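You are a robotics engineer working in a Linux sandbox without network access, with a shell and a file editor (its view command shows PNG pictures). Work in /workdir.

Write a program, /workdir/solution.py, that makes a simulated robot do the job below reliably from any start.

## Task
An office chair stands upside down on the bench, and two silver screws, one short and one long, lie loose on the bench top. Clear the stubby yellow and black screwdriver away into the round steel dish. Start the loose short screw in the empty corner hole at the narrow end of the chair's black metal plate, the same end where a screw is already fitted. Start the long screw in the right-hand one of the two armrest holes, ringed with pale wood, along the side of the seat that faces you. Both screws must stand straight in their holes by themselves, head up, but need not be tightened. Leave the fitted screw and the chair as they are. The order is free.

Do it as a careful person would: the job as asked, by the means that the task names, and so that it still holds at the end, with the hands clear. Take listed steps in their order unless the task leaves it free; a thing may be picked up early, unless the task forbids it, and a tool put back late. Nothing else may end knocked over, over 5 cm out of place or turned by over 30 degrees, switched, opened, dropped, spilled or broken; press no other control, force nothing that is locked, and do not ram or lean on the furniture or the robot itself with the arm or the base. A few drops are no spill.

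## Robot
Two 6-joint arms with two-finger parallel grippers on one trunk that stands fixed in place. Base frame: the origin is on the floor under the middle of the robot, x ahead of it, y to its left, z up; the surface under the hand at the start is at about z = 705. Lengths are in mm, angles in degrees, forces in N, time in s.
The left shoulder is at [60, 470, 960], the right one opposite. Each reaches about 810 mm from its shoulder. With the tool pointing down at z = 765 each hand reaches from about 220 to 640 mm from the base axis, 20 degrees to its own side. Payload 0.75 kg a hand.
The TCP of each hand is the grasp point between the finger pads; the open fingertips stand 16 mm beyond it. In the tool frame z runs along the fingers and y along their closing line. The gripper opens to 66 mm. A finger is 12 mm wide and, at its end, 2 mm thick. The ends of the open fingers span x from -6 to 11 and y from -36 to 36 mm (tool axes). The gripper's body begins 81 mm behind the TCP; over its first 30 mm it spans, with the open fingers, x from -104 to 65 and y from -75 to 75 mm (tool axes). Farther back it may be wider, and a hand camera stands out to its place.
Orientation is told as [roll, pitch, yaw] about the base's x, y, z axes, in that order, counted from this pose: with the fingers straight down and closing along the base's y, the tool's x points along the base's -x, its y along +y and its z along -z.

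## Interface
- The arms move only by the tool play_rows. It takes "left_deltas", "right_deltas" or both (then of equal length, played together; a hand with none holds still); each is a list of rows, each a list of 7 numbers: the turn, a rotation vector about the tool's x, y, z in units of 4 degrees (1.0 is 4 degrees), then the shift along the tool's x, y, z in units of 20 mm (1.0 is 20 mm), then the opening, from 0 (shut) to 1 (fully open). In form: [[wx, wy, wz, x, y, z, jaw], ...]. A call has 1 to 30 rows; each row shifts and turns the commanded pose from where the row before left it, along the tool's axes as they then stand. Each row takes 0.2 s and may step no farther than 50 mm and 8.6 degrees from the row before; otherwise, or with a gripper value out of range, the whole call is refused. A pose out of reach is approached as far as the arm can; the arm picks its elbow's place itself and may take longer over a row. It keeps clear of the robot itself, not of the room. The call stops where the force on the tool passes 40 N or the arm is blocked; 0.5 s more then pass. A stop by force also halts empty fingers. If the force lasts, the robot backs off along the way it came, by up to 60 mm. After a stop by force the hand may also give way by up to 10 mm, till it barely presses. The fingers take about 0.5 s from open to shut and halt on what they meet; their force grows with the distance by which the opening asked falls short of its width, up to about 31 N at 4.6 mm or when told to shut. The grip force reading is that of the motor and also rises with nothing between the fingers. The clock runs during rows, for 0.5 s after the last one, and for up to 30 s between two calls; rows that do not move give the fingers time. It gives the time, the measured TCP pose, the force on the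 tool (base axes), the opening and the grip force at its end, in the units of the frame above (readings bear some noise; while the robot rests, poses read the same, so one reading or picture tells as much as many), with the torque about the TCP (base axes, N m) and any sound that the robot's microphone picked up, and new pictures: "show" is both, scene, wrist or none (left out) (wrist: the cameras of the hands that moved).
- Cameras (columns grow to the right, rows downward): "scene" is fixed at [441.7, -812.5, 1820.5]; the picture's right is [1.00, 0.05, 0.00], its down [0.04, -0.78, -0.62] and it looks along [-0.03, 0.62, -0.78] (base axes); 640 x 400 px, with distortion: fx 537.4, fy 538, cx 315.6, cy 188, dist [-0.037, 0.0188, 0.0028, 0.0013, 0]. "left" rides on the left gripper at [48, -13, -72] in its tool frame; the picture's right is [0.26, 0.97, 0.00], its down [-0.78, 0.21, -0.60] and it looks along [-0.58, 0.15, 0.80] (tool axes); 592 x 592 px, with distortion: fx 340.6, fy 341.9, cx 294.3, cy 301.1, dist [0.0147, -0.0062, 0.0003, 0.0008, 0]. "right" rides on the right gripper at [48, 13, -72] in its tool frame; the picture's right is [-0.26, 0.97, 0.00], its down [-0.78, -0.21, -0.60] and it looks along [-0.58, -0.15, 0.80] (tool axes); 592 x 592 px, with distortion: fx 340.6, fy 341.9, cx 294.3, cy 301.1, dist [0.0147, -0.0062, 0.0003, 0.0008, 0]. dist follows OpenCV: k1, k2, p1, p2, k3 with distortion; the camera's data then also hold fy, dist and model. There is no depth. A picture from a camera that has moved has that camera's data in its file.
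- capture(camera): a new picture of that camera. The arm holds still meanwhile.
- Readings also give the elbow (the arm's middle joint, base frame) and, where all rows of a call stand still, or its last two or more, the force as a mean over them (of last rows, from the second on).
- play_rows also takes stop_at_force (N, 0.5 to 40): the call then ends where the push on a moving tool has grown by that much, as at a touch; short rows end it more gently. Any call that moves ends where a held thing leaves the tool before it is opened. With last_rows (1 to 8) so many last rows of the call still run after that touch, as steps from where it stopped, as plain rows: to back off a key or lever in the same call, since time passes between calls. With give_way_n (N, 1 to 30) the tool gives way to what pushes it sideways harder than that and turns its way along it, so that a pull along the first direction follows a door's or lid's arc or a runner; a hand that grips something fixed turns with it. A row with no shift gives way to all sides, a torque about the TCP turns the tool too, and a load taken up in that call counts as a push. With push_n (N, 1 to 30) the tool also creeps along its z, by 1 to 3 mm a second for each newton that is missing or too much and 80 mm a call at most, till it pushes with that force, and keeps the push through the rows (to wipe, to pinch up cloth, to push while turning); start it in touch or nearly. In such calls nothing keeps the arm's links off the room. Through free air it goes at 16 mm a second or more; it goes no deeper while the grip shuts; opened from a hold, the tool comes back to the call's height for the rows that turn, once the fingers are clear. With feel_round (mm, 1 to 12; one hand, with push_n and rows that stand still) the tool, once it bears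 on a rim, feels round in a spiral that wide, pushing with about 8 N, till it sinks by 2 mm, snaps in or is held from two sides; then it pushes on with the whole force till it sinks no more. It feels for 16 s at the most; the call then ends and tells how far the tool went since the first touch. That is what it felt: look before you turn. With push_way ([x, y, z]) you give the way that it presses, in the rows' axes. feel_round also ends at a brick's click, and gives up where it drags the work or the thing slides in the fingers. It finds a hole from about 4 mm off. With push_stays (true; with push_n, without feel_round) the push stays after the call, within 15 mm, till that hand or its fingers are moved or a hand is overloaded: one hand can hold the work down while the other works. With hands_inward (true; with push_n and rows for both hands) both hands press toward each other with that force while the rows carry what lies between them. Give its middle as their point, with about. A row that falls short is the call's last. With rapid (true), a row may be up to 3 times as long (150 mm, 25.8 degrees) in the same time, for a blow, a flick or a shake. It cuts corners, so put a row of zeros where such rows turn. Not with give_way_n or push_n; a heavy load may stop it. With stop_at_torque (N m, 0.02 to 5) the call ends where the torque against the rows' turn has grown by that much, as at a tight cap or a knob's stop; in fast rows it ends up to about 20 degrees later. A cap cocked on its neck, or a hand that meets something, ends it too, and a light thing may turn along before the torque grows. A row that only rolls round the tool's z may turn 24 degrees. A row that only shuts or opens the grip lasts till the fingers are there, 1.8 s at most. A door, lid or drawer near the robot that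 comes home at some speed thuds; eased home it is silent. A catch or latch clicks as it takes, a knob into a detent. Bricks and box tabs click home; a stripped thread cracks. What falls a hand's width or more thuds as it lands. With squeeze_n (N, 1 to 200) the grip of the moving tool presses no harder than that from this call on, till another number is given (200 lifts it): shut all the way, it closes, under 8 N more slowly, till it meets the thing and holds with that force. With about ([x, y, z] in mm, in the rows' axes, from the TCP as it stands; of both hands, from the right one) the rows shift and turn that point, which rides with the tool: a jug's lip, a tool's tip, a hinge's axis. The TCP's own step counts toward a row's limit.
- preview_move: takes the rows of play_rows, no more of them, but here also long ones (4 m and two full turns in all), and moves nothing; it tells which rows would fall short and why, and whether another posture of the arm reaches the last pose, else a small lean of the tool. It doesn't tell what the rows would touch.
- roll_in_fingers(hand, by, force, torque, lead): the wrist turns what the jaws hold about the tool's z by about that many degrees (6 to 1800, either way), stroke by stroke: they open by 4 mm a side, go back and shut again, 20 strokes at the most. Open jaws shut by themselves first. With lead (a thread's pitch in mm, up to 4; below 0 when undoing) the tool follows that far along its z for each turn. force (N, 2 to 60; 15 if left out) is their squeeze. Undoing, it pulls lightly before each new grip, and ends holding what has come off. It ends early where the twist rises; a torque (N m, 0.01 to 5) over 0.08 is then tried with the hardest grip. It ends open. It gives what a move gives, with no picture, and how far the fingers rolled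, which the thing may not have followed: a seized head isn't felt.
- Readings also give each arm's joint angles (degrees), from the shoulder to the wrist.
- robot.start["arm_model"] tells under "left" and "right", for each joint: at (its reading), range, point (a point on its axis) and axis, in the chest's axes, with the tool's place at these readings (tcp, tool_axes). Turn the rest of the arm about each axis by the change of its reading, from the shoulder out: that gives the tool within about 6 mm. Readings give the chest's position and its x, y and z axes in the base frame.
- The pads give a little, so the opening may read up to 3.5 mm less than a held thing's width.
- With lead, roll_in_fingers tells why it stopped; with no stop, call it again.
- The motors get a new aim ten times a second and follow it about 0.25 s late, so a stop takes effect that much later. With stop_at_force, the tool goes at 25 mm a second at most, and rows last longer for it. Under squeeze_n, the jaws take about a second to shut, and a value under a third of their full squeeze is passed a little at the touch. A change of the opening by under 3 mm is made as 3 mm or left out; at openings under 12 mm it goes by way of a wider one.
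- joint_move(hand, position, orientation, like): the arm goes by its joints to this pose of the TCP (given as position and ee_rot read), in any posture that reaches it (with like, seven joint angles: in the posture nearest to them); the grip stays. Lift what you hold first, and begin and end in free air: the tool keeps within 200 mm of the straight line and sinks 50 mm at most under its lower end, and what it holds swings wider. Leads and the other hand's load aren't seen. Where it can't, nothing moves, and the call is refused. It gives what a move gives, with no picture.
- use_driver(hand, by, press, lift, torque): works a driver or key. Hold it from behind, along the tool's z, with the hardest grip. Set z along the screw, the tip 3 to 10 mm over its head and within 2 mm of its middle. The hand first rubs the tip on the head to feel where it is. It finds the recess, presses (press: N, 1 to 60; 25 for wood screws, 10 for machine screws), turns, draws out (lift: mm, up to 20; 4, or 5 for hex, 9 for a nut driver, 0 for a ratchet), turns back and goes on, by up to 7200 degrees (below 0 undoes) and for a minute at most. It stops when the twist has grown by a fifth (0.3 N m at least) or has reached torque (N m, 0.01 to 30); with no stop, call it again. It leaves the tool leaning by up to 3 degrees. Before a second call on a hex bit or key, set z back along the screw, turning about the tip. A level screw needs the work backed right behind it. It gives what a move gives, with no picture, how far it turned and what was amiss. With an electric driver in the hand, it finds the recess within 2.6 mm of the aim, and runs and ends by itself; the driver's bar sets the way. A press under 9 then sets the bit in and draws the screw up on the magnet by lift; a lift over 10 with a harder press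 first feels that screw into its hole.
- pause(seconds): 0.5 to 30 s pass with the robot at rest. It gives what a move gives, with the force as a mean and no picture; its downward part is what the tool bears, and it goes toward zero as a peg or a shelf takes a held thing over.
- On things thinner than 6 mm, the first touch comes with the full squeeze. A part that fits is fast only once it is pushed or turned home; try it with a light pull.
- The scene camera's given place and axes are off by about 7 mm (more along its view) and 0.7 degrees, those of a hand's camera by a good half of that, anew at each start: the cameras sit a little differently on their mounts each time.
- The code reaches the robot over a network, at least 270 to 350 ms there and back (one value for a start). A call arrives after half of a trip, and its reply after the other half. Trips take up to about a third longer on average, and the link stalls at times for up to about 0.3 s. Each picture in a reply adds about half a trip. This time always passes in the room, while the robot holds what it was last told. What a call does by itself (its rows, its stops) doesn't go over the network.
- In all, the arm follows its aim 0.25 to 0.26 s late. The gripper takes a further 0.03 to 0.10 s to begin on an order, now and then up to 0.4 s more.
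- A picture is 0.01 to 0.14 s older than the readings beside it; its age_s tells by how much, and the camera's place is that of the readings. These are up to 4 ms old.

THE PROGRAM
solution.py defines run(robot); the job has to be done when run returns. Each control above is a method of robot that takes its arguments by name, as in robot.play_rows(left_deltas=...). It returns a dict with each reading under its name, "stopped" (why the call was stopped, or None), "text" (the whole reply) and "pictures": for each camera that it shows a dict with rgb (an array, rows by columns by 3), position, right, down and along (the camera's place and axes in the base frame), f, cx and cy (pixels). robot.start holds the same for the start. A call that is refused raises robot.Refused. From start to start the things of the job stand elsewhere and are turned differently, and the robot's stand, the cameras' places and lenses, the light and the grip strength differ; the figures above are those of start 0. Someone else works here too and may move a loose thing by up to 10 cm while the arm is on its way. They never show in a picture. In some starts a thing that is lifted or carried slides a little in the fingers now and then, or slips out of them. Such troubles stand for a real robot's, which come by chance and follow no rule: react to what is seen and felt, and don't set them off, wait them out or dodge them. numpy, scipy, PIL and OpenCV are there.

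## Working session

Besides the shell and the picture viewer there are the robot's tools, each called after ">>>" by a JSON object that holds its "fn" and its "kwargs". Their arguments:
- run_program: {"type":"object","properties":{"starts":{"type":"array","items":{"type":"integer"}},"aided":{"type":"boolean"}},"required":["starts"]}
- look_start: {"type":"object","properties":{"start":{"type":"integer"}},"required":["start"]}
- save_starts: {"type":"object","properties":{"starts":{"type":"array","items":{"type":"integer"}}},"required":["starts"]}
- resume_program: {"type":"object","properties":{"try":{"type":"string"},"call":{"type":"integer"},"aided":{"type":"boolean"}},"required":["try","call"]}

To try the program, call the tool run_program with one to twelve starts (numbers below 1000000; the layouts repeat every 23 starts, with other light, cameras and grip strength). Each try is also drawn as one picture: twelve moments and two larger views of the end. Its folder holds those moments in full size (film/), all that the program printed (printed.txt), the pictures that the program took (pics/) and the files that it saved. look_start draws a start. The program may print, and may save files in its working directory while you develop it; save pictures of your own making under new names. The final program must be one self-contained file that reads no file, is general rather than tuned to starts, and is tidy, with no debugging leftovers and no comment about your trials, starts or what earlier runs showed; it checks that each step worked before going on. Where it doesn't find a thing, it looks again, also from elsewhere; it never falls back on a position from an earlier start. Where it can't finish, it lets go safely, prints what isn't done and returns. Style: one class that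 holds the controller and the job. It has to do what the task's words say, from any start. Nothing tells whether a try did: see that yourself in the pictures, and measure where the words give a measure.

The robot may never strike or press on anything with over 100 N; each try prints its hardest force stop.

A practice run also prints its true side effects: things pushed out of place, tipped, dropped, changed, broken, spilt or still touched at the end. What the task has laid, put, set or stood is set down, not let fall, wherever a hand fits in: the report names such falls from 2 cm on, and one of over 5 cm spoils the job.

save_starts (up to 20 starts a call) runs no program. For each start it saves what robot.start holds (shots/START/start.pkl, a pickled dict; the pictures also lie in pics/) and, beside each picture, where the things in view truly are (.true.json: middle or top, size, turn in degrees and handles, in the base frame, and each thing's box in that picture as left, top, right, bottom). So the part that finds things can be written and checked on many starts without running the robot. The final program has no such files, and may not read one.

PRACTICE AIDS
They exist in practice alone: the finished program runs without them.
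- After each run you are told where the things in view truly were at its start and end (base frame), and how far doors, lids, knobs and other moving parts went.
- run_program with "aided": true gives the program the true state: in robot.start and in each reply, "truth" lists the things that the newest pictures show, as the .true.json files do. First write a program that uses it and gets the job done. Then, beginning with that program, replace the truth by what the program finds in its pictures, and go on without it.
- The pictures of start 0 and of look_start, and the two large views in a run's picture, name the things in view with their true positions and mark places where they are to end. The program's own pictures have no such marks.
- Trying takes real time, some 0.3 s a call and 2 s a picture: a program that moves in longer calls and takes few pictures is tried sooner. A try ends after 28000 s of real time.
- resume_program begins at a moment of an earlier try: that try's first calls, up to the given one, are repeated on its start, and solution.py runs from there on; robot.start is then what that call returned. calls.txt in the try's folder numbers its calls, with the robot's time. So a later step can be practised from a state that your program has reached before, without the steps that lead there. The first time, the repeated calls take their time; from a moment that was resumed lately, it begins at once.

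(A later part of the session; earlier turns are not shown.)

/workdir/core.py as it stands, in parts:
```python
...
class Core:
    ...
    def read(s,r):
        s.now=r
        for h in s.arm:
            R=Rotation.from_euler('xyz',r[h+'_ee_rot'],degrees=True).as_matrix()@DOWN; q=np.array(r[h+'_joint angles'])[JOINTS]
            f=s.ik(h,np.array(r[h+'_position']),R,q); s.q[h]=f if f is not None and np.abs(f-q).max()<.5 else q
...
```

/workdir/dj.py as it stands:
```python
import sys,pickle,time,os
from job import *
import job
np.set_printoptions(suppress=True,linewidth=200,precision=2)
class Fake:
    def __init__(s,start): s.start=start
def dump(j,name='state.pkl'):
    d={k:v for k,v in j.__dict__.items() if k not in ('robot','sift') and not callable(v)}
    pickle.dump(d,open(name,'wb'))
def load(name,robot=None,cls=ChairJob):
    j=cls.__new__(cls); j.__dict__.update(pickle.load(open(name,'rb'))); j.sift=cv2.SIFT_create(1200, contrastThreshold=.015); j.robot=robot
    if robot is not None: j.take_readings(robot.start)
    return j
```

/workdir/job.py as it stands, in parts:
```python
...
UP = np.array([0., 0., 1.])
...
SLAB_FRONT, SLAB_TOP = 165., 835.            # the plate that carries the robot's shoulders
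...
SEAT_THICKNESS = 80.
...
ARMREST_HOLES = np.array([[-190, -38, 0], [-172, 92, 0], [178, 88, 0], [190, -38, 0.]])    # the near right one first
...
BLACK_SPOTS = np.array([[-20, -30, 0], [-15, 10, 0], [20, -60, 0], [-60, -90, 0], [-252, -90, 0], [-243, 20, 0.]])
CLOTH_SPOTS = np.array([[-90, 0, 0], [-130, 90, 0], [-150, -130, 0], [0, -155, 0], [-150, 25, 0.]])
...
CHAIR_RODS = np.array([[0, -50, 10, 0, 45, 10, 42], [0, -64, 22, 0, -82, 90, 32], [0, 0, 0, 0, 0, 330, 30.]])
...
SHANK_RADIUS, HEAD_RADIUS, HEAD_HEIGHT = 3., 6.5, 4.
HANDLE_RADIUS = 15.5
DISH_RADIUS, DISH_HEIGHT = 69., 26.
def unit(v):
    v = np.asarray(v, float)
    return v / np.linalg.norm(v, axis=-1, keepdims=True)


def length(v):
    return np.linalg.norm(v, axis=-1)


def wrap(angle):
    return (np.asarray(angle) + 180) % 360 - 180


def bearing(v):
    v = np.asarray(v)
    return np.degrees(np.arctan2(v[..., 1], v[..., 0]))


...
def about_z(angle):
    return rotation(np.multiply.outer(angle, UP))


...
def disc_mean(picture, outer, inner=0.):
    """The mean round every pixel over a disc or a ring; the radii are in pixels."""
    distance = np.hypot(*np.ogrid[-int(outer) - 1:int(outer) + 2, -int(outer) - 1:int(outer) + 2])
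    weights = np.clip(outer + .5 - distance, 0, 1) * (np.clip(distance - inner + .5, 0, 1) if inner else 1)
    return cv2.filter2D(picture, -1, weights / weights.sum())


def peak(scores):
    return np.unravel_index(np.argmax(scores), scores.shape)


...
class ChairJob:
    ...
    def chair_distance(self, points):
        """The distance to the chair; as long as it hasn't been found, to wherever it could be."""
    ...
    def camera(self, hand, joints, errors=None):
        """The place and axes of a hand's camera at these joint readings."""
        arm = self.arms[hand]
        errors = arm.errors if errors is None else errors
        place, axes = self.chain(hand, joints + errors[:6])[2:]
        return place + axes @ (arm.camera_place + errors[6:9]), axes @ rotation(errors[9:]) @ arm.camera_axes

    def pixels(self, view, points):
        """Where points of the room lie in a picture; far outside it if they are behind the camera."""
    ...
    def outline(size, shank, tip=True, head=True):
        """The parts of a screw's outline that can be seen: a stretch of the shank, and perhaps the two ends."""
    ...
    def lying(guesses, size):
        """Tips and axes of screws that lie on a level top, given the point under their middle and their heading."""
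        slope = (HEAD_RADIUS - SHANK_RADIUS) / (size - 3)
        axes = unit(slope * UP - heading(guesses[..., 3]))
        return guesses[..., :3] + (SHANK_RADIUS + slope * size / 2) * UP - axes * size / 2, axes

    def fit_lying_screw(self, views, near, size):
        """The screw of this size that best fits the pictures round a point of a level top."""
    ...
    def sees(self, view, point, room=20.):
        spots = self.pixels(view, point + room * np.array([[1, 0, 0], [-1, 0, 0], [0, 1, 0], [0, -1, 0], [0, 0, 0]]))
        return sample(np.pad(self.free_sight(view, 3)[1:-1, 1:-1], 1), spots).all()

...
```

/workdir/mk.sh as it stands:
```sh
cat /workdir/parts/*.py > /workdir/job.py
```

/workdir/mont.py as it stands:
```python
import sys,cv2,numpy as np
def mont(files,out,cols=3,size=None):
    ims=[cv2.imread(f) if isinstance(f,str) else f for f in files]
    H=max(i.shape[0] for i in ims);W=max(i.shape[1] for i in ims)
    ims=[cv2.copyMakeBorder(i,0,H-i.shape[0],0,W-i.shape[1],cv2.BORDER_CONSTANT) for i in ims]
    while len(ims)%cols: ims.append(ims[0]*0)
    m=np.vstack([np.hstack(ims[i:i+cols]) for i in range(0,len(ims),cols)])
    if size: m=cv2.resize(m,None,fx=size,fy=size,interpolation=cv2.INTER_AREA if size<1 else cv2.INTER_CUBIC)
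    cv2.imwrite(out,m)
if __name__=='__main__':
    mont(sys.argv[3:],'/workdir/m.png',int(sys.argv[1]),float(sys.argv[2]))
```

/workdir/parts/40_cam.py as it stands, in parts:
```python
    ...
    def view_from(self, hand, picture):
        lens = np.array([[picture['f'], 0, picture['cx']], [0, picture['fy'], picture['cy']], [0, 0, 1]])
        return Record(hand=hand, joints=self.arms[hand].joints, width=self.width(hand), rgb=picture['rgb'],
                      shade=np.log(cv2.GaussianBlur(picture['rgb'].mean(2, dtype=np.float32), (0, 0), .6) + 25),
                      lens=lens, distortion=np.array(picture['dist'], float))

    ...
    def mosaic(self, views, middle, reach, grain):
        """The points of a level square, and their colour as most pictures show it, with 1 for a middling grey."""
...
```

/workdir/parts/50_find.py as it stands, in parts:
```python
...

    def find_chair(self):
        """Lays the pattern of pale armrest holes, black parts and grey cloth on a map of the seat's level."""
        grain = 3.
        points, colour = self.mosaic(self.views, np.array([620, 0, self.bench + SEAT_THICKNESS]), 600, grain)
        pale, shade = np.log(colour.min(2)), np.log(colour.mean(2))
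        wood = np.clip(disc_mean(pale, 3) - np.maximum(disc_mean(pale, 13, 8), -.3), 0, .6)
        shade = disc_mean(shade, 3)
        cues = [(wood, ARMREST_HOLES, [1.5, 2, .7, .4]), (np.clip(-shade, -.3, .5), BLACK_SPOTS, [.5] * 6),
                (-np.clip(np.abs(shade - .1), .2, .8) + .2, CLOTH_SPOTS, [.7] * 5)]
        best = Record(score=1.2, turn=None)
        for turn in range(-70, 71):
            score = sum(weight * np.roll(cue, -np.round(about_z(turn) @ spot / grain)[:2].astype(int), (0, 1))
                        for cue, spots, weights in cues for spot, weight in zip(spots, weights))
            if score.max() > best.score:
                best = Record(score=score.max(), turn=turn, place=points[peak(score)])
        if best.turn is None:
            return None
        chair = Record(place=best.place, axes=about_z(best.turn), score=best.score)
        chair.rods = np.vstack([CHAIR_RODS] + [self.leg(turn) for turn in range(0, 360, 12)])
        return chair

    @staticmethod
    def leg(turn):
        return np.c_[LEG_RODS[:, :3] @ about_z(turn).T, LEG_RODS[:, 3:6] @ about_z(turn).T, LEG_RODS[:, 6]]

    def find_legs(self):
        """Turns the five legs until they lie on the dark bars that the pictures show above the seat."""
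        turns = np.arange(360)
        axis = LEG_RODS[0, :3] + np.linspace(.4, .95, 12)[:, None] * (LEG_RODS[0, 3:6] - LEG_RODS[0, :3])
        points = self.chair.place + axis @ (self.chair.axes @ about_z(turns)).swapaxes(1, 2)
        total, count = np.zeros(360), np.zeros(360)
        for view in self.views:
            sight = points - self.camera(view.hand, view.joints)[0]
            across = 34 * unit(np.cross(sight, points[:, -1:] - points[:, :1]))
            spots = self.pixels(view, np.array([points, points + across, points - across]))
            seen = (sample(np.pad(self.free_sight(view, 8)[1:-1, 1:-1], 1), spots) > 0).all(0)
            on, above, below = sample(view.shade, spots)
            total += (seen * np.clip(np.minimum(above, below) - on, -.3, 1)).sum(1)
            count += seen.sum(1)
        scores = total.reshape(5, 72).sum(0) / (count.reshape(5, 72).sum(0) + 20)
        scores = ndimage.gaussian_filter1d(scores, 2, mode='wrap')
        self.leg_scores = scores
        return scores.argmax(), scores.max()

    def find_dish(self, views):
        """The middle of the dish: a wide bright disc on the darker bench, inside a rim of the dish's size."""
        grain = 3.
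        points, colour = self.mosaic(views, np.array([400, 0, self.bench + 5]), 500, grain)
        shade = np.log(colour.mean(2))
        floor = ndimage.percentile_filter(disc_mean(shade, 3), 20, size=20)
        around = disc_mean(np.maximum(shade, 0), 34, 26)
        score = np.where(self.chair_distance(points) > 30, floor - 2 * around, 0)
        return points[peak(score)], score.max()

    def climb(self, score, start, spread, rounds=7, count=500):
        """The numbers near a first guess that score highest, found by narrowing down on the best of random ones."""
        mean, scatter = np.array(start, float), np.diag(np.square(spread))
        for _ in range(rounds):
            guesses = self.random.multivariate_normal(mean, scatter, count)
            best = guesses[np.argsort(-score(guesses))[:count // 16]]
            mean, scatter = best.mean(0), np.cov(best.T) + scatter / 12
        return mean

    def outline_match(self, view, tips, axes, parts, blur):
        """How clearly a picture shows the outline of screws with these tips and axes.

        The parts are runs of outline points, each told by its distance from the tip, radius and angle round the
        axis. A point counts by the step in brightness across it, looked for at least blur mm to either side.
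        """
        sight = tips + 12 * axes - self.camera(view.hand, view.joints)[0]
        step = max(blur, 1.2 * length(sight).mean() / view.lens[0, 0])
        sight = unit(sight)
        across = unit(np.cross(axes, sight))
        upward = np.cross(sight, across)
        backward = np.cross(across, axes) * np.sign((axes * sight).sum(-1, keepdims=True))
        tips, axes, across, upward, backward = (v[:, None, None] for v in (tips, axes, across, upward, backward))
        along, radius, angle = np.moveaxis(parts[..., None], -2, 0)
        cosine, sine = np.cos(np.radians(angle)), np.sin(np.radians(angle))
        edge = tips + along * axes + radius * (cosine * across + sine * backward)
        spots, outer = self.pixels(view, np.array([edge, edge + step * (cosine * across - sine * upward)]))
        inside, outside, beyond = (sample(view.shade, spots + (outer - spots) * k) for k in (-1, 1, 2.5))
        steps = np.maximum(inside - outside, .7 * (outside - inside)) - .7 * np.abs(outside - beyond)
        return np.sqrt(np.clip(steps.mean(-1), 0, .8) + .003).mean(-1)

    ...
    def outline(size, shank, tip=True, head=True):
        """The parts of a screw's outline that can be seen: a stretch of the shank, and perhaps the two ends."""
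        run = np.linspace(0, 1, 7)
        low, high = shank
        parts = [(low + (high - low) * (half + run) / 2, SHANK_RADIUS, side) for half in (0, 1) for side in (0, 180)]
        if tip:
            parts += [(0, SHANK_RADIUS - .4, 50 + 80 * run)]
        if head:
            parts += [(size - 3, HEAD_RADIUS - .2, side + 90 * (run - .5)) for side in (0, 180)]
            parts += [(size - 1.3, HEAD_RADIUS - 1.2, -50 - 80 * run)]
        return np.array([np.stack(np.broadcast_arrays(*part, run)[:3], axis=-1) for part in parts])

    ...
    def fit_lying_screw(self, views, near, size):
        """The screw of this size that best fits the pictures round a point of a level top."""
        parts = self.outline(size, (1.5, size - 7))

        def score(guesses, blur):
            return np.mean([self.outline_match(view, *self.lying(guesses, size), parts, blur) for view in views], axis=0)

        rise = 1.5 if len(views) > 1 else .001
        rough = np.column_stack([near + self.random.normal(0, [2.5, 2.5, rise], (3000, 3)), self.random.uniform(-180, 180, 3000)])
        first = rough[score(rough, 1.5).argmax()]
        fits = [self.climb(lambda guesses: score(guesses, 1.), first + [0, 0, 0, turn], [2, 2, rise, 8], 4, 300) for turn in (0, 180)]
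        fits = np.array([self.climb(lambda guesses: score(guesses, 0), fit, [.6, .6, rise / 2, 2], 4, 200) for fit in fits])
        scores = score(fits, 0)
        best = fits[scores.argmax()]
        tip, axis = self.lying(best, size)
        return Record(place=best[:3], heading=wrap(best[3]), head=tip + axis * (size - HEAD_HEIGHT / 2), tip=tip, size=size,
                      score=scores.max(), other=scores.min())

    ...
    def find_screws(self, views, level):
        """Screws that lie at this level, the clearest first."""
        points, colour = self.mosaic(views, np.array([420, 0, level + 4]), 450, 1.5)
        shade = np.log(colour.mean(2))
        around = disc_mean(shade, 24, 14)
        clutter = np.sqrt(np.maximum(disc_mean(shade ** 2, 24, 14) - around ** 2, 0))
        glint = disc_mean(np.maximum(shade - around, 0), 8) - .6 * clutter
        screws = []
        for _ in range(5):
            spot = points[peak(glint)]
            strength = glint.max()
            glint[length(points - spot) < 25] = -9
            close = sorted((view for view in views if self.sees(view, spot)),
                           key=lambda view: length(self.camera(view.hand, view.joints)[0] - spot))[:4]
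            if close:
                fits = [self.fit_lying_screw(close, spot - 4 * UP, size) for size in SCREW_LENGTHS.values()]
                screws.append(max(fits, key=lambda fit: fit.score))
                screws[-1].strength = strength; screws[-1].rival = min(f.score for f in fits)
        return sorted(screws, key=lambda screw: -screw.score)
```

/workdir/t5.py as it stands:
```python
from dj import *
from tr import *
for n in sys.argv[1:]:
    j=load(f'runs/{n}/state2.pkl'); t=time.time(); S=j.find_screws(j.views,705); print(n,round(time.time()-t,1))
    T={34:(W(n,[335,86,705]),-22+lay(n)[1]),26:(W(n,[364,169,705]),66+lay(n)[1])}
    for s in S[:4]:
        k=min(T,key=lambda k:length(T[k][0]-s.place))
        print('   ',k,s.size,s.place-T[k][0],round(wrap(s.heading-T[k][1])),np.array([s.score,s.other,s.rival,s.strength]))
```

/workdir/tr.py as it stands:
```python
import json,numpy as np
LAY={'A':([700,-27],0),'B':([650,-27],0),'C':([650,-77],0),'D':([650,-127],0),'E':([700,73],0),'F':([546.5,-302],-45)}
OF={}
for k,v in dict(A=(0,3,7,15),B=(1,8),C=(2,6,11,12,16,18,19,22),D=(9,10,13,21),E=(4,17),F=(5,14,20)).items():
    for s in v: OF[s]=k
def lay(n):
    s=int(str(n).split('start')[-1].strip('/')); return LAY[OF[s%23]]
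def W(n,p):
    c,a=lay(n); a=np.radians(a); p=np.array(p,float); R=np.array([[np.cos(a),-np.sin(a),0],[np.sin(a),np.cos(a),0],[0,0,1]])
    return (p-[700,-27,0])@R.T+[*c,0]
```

View /workdir/m.png

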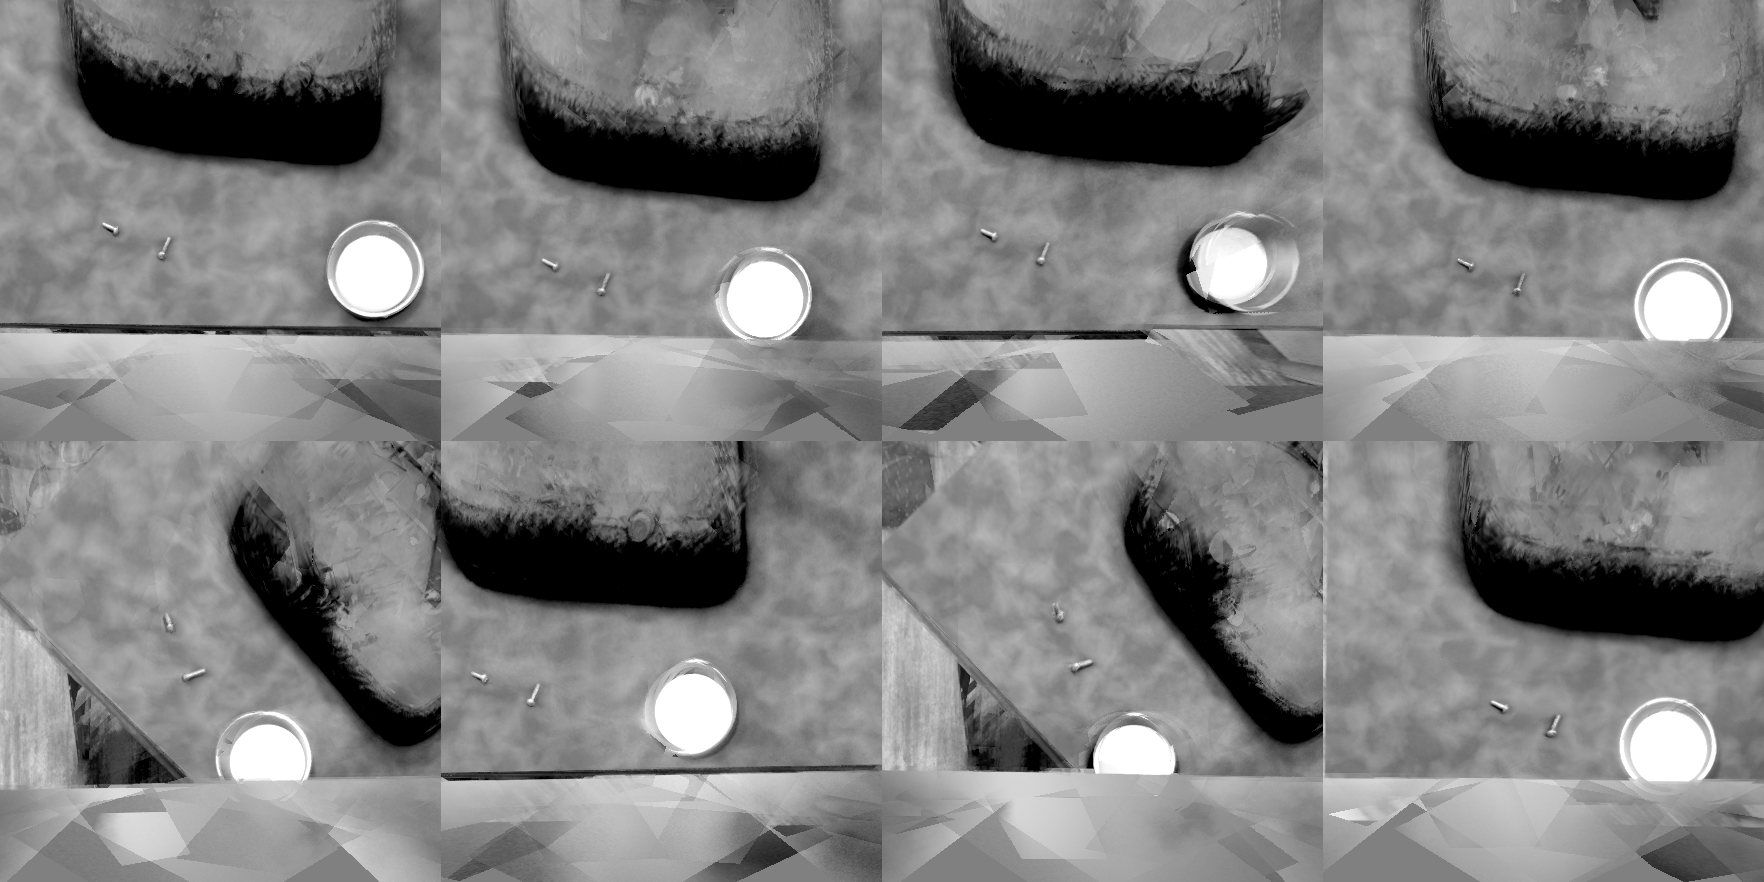

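```bash
cd /workdir && python3 - <<'EOF'
p='parts/50_find.py'; s=open(p).read()
a=s.index("        around = disc_mean(shade, 24, 14)"); b=s.index("        screws = []")
s=s[:a]+'''        detail = np.abs(cv2.GaussianBlur(shade, (0, 0), .7) - cv2.GaussianBlur(shade, (0, 0), 3))
        glint = disc_mean(detail, 9) / (disc_mean(detail, 22, 14) + .015)
        glint[(self.chair_distance(points + 10 * UP) < 8) | (points[..., 0] < SLAB_FRONT)] = 0
'''+s[b:]
open(p,'w').write(s)
EOF
sh mk.sh; python3 t5.py $(cd runs; ls -d 027*)
```

```text
027_start0 6.6
    34 26.0 [ -82.23 -360.77    6.96] -31 [0.65 0.63 0.63 2.59]
    26 26.0 [ 6.18 -4.34 -1.14] -9 [0.55 0.46 0.43 5.54]
    34 34.0 [ -59.4  -255.76   -2.8 ] 48 [0.49 0.48 0.49 3.02]
    34 34.0 [ 3.42 -2.57  1.87] -2 [0.48 0.36 0.43 4.03]
027_start1 5.7
    34 26.0 [ -62.3  -290.22   -3.02] 164 [0.56 0.56 0.52 2.91]
    26 26.0 [ 1.41 -1.68  0.18] -6 [0.56 0.48 0.45 4.52]
    34 34.0 [ 1.82 -2.11 -2.73] -2 [0.46 0.41 0.46 3.64]
    34 34.0 [ -69.92 -193.     -2.55] 70 [0.41 0.4  0.41 2.61]
027_start15 4.6
    26 26.0 [-5.74  2.09  3.04] -9 [0.58 0.48 0.47 5.17]
    34 26.0 [ -79.12 -280.68    1.68] -62 [0.48 0.4  0.48 3.19]
    34 26.0 [-6.48  2.87  0.27] -1 [0.46 0.38 0.44 3.63]
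    34 34.0 [-132.54  -47.89    6.9 ] 118 [0.36 0.36 0.36 2.61]
027_start2 5.9
    34 26.0 [ -66.51 -306.77    8.92] 179 [0.6  0.58 0.6  3.34]
    34 34.0 [  -7.83 -183.62    9.53] -3 [0.52 0.51 0.52 2.22]
    34 34.0 [-0.69  1.33  4.23] -1 [0.51 0.43 0.49 3.11]
    26 26.0 [ 1.63 -1.79  0.29] -8 [0.48 0.4  0.4  4.21]
027_start20 6.0
    26 26.0 [-7.14  3.26  0.76] -7 [0.53 0.39 0.37 3.78]
    34 26.0 [-144.18 -168.12   -4.69] 57 [0.46 0.43 0.43 3.15]
    34 34.0 [-6.02  2.61  0.71] 1 [0.43 0.35 0.42 5.51]
    26 34.0 [ 419.83 -494.04   -8.84] -94 [0.41 0.38 0.4  2.8 ]
027_start4 6.1
    26 26.0 [-5.67  4.86 -0.9 ] -5 [0.56 0.43 0.41 4.8 ]
    34 34.0 [-3.62  4.55 -1.84] 1 [0.52 0.41 0.51 5.09]
    34 34.0 [-132.1    92.67    7.23] 120 [0.35 0.34 0.35 2.6 ]
    26 26.0 [-159.59   32.07   -0.29] -165 [0.29 0.27 0.28 2.88]
027_start5 6.2
    34 26.0 [-136.57  -26.73   -1.88] 67 [0.5  0.48 0.49 5.49]
    34 34.0 [ 4.79 -5.55  4.  ] 0 [0.49 0.38 0.47 5.8 ]
    34 26.0 [-146.62 -141.02    3.91] -124 [0.42 0.42 0.41 3.64]
    34 34.0 [-71.83 -87.63   8.82] 147 [0.4  0.4  0.36 3.57]
027_start9 6.3
    34 26.0 [ -65.74 -233.16    5.07] 173 [0.58 0.57 0.58 3.2 ]
    26 26.0 [ 0.68 -3.13 -0.89] -7 [0.54 0.47 0.4  6.76]
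    34 34.0 [-0.73 -2.93  0.6 ] -3 [0.5  0.38 0.5  4.72]
    34 34.0 [ -11.25 -235.54    8.76] -136 [0.5  0.48 0.47 2.39]
```

```bash
cd /workdir && python3 - <<'EOF'
p='parts/50_find.py'; s=open(p).read()
s=s.replace("return np.sqrt(np.clip(steps.mean(-1), 0, .8) + .003).mean(-1)","return np.exp(np.log(np.clip(steps.mean(-1), -.02, .7) + .06).mean(-1)) - .06")
s=s.replace("parts += [(0, SHANK_RADIUS - .4, 50 + 80 * run)]","parts += [(0, SHANK_RADIUS - .4, first + 50 * run) for first in (40, 90)]")
s=s.replace("(points[..., 0] < SLAB_FRONT)] = 0","(points[..., 0] < SLAB_FRONT + 10)] = 0\n        glint[length(points - self.dish) < DISH_RADIUS + 12] = 0")
open(p,'w').write(s)
EOF
sed -i 's/t=time.time(); S=/j.dish=j.find_dish(j.views)[0]; t=time.time(); S=/' t5.py; sh mk.sh; python3 t5.py $(cd runs; ls -d 027*)
```

```text
027_start0 6.8
    26 26.0 [ 6.05 -4.32 -1.08] -9 [0.3  0.19 0.15 5.54]
    34 34.0 [ 3.05 -2.38  1.9 ] -1 [0.23 0.13 0.17 4.03]
    34 26.0 [-124.06  -49.53    7.66] 122 [0.15 0.13 0.14 2.59]
    34 26.0 [-123.97  -94.34    1.81] -75 [0.11 0.1  0.11 2.74]
027_start1 6.4
    26 26.0 [ 1.43 -1.75 -0.04] -7 [0.31 0.22 0.15 4.52]
    34 34.0 [ 1.47 -1.86 -2.57] -3 [0.18 0.16 0.18 3.64]
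    34 34.0 [ 584.57 -411.     -2.52] -71 [0.15 0.14 0.14 2.81]
    34 26.0 [ 581.47 -349.08   -0.56] 32 [0.14 0.1  0.14 1.98]
027_start15 4.8
    26 26.0 [-5.65  1.93  2.64] -8 [0.33 0.22 0.17 5.17]
    34 26.0 [-6.63  3.06  0.32] 0 [0.21 0.14 0.16 3.63]
    34 26.0 [-129.89 -146.41   -0.  ] 125 [0.12 0.12 0.12 2.51]
    34 26.0 [-137.2   -45.62   -1.27] -53 [0.12 0.1  0.11 2.61]
027_start2 6.4
    34 26.0 [-3.96  2.75  4.39] -1 [0.26 0.19 0.26 3.11]
    26 26.0 [ 1.32 -1.81  0.68] -8 [0.24 0.16 0.13 4.21]
    34 34.0 [ 591.83 -397.28   -1.52] -67 [0.13 0.12 0.12 1.88]
    26 26.0 [487.79 311.97   0.13] -78 [0.13 0.08 0.11 1.9 ]
027_start20 6.5
    26 26.0 [-7.23  3.22  0.76] -7 [0.26 0.15 0.13 3.78]
    34 26.0 [-148.23 -170.15    8.85] 55 [0.18 0.17 0.15 2.63]
    34 34.0 [-5.82  2.79  0.62] 1 [0.17 0.12 0.16 5.51]
    26 34.0 [ 415.23 -487.56   -3.63] -93 [0.14 0.14 0.13 2.8 ]
027_start4 6.6
    26 26.0 [-5.65  4.68 -1.02] -5 [0.3  0.17 0.17 4.8 ]
    34 34.0 [-3.99  4.7  -1.58] 1 [0.27 0.16 0.25 5.09]
    34 26.0 [-131.34   91.88    3.44] 126 [0.1  0.08 0.1  2.6 ]
    26 26.0 [-161.    33.2   -2. ] -153 [0.08 0.07 0.08 2.88]
027_start5 6.7
    26 26.0 [ 4.85 -7.63  4.33] -9 [0.28 0.14 0.15 2.76]
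    34 34.0 [ 4.66 -5.2   3.97] 0 [0.23 0.14 0.19 5.8 ]
    34 26.0 [-140.97  -19.58   -3.18] 55 [0.16 0.15 0.1  3.69]
    26 26.0 [270.6  122.75   3.4 ] -76 [0.1  0.09 0.09 2.39]
027_start9 6.4
    26 26.0 [ 0.56 -3.19 -0.98] -7 [0.29 0.22 0.16 6.76]
    34 34.0 [ -64.42 -233.41    1.08] 174 [0.26 0.24 0.25 2.04]
    34 34.0 [-0.77 -2.97  0.58] -3 [0.24 0.14 0.23 4.72]
    26 26.0 [472.36 338.69  -2.55] -171 [0.07 0.07 0.07 2.02]
```

```bash
cd /workdir && cat >> dj.py <<'EOF'
def draw(j,view,tip,axis,parts,half=40,z=5,centre=None):
    sight=unit(tip+12*axis-j.camera(view.hand,view.joints)[0]); ac=unit(np.cross(axis,sight)); bk=np.cross(ac,axis)*np.sign(axis@sight)
    al,r,an=parts.reshape(-1,3).T[...,None]; P=tip+al*axis+r*(np.cos(np.radians(an))*ac+np.sin(np.radians(an))*bk)
    return mark(j,view,P,tip+14*axis if centre is None else centre,half,z)
def mark(j,view,P,centre,half=40,z=5,text=''):
    u=j.pixels(view,P); c=np.round(j.pixels(view,centre)).astype(int)-half
    M=np.array([[z,0,-c[0]*z],[0,z,-c[1]*z]],float); im=cv2.warpAffine(view.rgb[...,::-1],M,(int(2*half*z),int(2*half*z)),flags=cv2.INTER_CUBIC)
    for p in (u-c)*z: cv2.circle(im,tuple(np.round(p).astype(int)),1,(0,0,255),-1)
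    cv2.putText(im,text,(3,14),0,.5,(0,255,0))
    return im
EOF
cat > t7.py <<'EOF'
from dj import *
from tr import *
from mont import mont
ims=[]
for n in sys.argv[1:]:
    j=load(f'runs/{n}/state2.pkl'); spot=W(n,[335,86,705])
    close = sorted((view for view in j.views if j.sees(view, spot)),key=lambda view: length(j.camera(view.hand, view.joints)[0] - spot))[:4]
    f=j.fit_lying_screw(close,spot,34)
    for v in close: ims.append(draw(j,v,*j.lying(np.r_[f.place,f.heading],34),j.outline(34,(1.5,27)),36,4))
mont(ims,'m.png',4,1)
EOF
python3 t7.py 027_start1 027_start2 027_start4 027_start9
```

```text
(no output)
```

View /workdir/m.png

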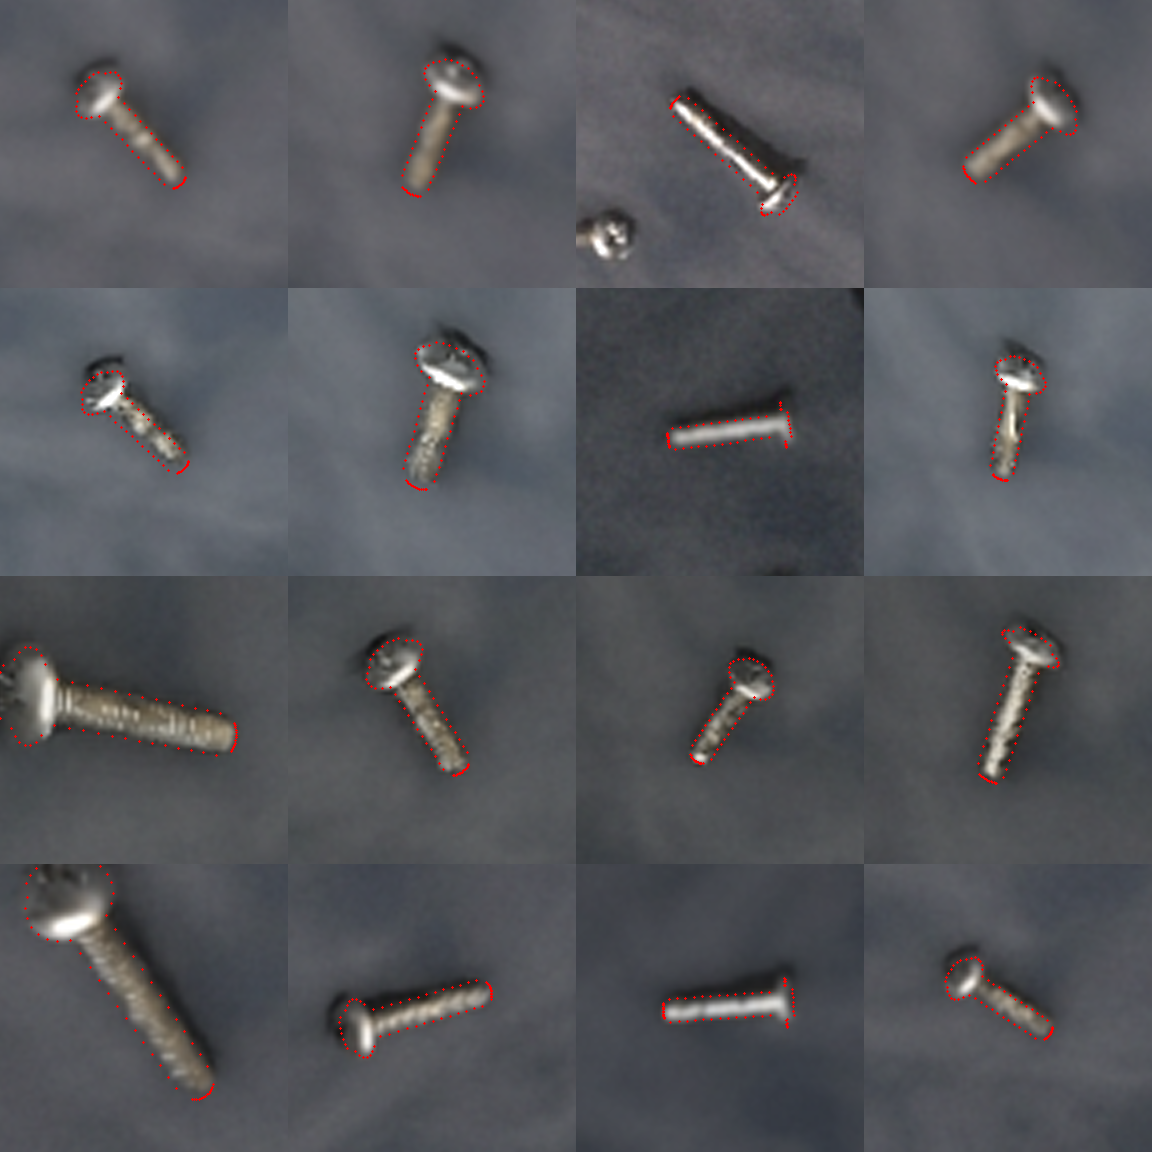

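```bash
cd /workdir && python3 - <<'EOF'
p='parts/50_find.py'; s=open(p).read()
a=s.index("    def find_chair(self):"); b=s.index("    @staticmethod\n    def leg(")
s=s[:a]+'''    @staticmethod
    def lay_pattern(points, cues, turns):
        """Where and how turned a pattern scores highest; a cue is a map, spots of the pattern and their weights."""
        grain = points[1, 0, 0] - points[0, 0, 0]
        best = Record(score=-np.inf)
        for turn in turns:
            score = sum(weight * np.roll(cue, -np.round(about_z(turn)[:2, :2] @ spot[:2] / grain).astype(int), (0, 1))
                        for cue, spots, weights in cues for spot, weight in zip(spots, weights))
            if score.max() > best.score:
                best = Record(score=score.max(), heading=turn, axes=about_z(turn), place=points[peak(score)])
        return best

    def find_chair(self):
        """Lays the pattern of pale armrest holes, black parts and grey cloth on a map of the seat's level."""
        points, colour = self.mosaic(self.views, np.array([620, 0, self.bench + SEAT_THICKNESS]), 600, 3.)
        pale, shade = np.log(colour.min(2)), disc_mean(np.log(colour.mean(2)), 3)
        wood = np.clip(disc_mean(pale, 3) - np.maximum(disc_mean(pale, 13, 8), -.3), 0, .6)
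        chair = self.lay_pattern(points, [(wood, ARMREST_HOLES, [1.5, 2, .7, .4]),
                                          (np.clip(-shade, -.3, .5), BLACK_SPOTS, [.5] * 6),
                                          (.2 - np.clip(np.abs(shade - .1), .2, .8), CLOTH_SPOTS, [.7] * 5)], range(-70, 71))
        chair.rods = np.vstack([CHAIR_RODS] + [self.leg(turn) for turn in range(0, 360, 12)])
        return chair if chair.score > 2 else None

'''+s[b:]
a=s.index("    def find_dish("); b=s.index("    def climb(")
s=s[:a]+'''    def find_dish(self, views):
        """The dish: a bright rim of its size, on the darker bench and round a bright floor."""
        points, colour = self.mosaic(views, np.array([380, 0, self.bench + DISH_HEIGHT]), 450, 2.)
        shade = np.clip(np.log(colour.mean(2)), 0, 1.2)
        rim = DISH_RADIUS / 2
        floor = np.minimum(disc_mean(shade, rim * .6) - disc_mean(shade, rim + 10, rim + 2), .5)
        ring = disc_mean(shade, rim, rim - 2) - disc_mean(shade, rim + 4, rim + 1.5)
        score = np.where(self.chair_distance(points) > DISH_RADIUS / 2, np.maximum(floor, 0) * np.maximum(ring, 0), 0) ** .5
        return Record(place=points[peak(score)] - DISH_HEIGHT * UP, score=score.max())

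    def find_driver(self, views, level):
        """The stubby screwdriver, if it lies at this level: a short yellow belly between black, then bright steel."""
        points, colour = self.mosaic(views, np.array([450, 0, level + 1.4 * HANDLE_RADIUS]), 450, 2.)
        red, green, blue = np.moveaxis(np.log(colour), 2, 0)
        yellow = disc_mean(np.clip(4 * np.minimum(red - blue - .7, green - blue - .45), 0, 1), 4)
        steel = np.clip(disc_mean(blue, 1.5) - disc_mean(blue, 7, 4), 0, .5)
        black = np.clip(-disc_mean(red, 2.5), -.3, .3)
        driver = self.lay_pattern(points, [
            (yellow, [(-21, 0), (-11, 0), (-1, 0), (-11, 28), (-11, -28), (25, 0), (-66, 0)], [1, 1, 1, -1, -1, -1.5, -1.5]),
            (steel * (disc_mean(yellow, 25) > .01), [(24, 0), (30, 0), (38, 0)], [.6, .6, .4]),
            (black, [(-38, 0), (13, 0)], [.6, .3])], range(0, 360, 5))
        driver.place = np.r_[driver.place[:2], level + HANDLE_RADIUS]
        return driver

'''+s[b:]
s=s.replace('''        scores = score(fits, 0)
''','''        beyond = self.outline(size, (-8, -1.5), tip=False, head=False)
        scores = score(fits, 0) - np.mean([self.outline_match(view, *self.lying(fits, size), beyond, 0) for view in views], axis=0) / 2
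''')
s=s.replace("length(points - self.dish)","length(points - self.dish.place)")
open(p,'w').write(s)
p='parts/40_cam.py'; s=open(p).read()
s=s.replace("picture['rgb'].mean(2, dtype=np.float32)","np.float32(picture['rgb'][..., 0])")
open(p,'w').write(s)
EOF
sh mk.sh; cat > t4.py <<'EOF'
from dj import *
from tr import *
import json,glob
for n in sys.argv[1:]:
    j=load(f'runs/{n}/state.pkl'); S=int(n.split('start')[1])
    for v in j.views: v.shade=np.log(cv2.GaussianBlur(np.float32(v.rgb[...,0]), (0, 0), .6) + 25)
    t=time.time(); j.chair=c=j.find_chair()
    print(n,c.place-W(n,[700,-27,785]),round(bearing(c.axes[:,0])-lay(n)[1]),round(c.score,2),end=' ')
    j.dish=d=j.find_dish(j.views); print('dish',d.place,round(d.score,2),end=' ')
    d=j.find_driver(j.views,785);  print('drv',d.place-W(n,[515,-56,801]),wrap(d.heading+17-lay(n)[1]),round(d.score,2),round(j.find_driver(j.views,705).score,2),round(time.time()-t,1))
    dump(j,f'runs/{n}/state2.pkl')
EOF
python3 t4.py $(cd runs; ls -d 027*);sed -i 's/j.dish=j.find_dish(j.views)\[0\]; //; s/S\[:4\]/S[:3]/' t5.py; python3 t5.py $(cd runs; ls -d 027*)
```

```text
027_start0 [  4. -12.   0.] -1 3.29 dish [ 298. -230.  705.] 0.65 drv [-11.  -10.   -0.5] 2 3.3 1.13 4.7
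027_start1 [ 0. -9.  0.] -1 3.24 dish [ 260. -156.  705.] 0.59 drv [-15.   -8.   -0.5] 2 3.33 2.22 4.0
027_start15 [-11. -12.   0.] -5 3.03 dish [ 308. -182.  705.] 0.49 drv [-125.  -160.    -0.5] -163 0.65 3.01 2.9
027_start2 [  0. -10.   0.] -1 3.29 dish [ 244. -208.  705.] 0.57 drv [-15.   -4.   -0.5] 2 3.5 0.27 3.5
027_start20 [-13.5   5.    0. ] 0 3.35 dish [226. -72. 705.] 0.46 drv [-19.18   7.69  -0.5 ] 2 3.22 1.67 3.3
027_start4 [-8. -1.  0.] -1 2.94 dish [302. -46. 705.] 0.6 drv [ -75.  -448.    -0.5] 107 3.23 2.52 3.4
027_start5 [-13.5 -16.    0. ] -4 3.1 dish [224. -46. 705.] 0.49 drv [-11.18  -2.31  -0.5 ] 2 3.27 0.82 3.4
027_start9 [ -3. -11.   0.] -1 3.26 dish [ 246. -188.  705.] 0.56 drv [-17.   -8.   -0.5] 2 3.41 0.27 3.3
027_start0 7.2
    26 26.0 [ 5.99 -4.28 -0.95] -9 [0.33 0.21 0.17 5.54]
    34 34.0 [ 3.22 -2.38  1.79] -2 [0.26 0.13 0.19 4.03]
    34 26.0 [-123.33  -45.23    0.67] -75 [0.16 0.15 0.13 2.59]
027_start1 6.4
    26 26.0 [ 1.47 -1.77 -0.04] -7 [0.34 0.22 0.16 4.52]
    34 34.0 [ 1.5  -1.81 -2.66] -2 [0.22 0.17 0.16 3.64]
    34 34.0 [ 591.9  -351.62   -4.11] 32 [0.08 0.04 0.08 1.98]
027_start15 4.8
    26 26.0 [-5.67  1.93  2.66] -8 [0.35 0.23 0.17 5.17]
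    34 26.0 [-132.36  -47.64    7.49] 121 [0.15 0.13 0.14 2.61]
    34 26.0 [-5.14  2.43  0.27] 171 [0.14 0.1  0.14 3.63]
027_start2 6.6
    34 34.0 [-0.96  1.47  4.02] -2 [0.28 0.19 0.2  3.11]
    26 26.0 [ 1.35 -1.79  0.62] -8 [0.27 0.17 0.13 4.21]
    26 26.0 [484.38 309.57   2.66] -76 [0.08 0.03 0.06 1.9 ]
027_start20 6.9
    26 26.0 [-7.21  3.2   0.71] -7 [0.28 0.15 0.13 3.78]
    34 34.0 [-5.86  2.79  0.61] 1 [0.18 0.13 0.14 5.51]
    26 34.0 [ 419.67 -494.1    -5.5 ] 56 [0.09 0.08 0.09 2.8 ]
027_start4 7.0
    26 26.0 [-5.65  4.68 -0.99] -5 [0.35 0.19 0.18 4.8 ]
    34 34.0 [-3.94  4.73 -1.57] 1 [0.31 0.17 0.18 5.09]
    26 34.0 [-160.58   11.06    3.29] 35 [0.09 0.04 0.09 2.6 ]
027_start5 6.4
    26 26.0 [ 4.9  -7.64  4.27] -9 [0.31 0.15 0.12 2.76]
    34 34.0 [ 4.7  -5.25  3.88] 0 [0.25 0.14 0.11 5.8 ]
    26 34.0 [273.02 120.35   2.24] -74 [0.07 0.06 0.04 2.39]
027_start9 6.0
    26 26.0 [ 0.61 -3.19 -1.01] -7 [0.31 0.18 0.16 6.76]
    34 34.0 [-0.79 -2.87  0.43] -3 [0.28 0.13 0.18 4.72]
    26 26.0 [483.79 349.72  -2.61] -58 [0.05 0.02 0.04 2.02]
```

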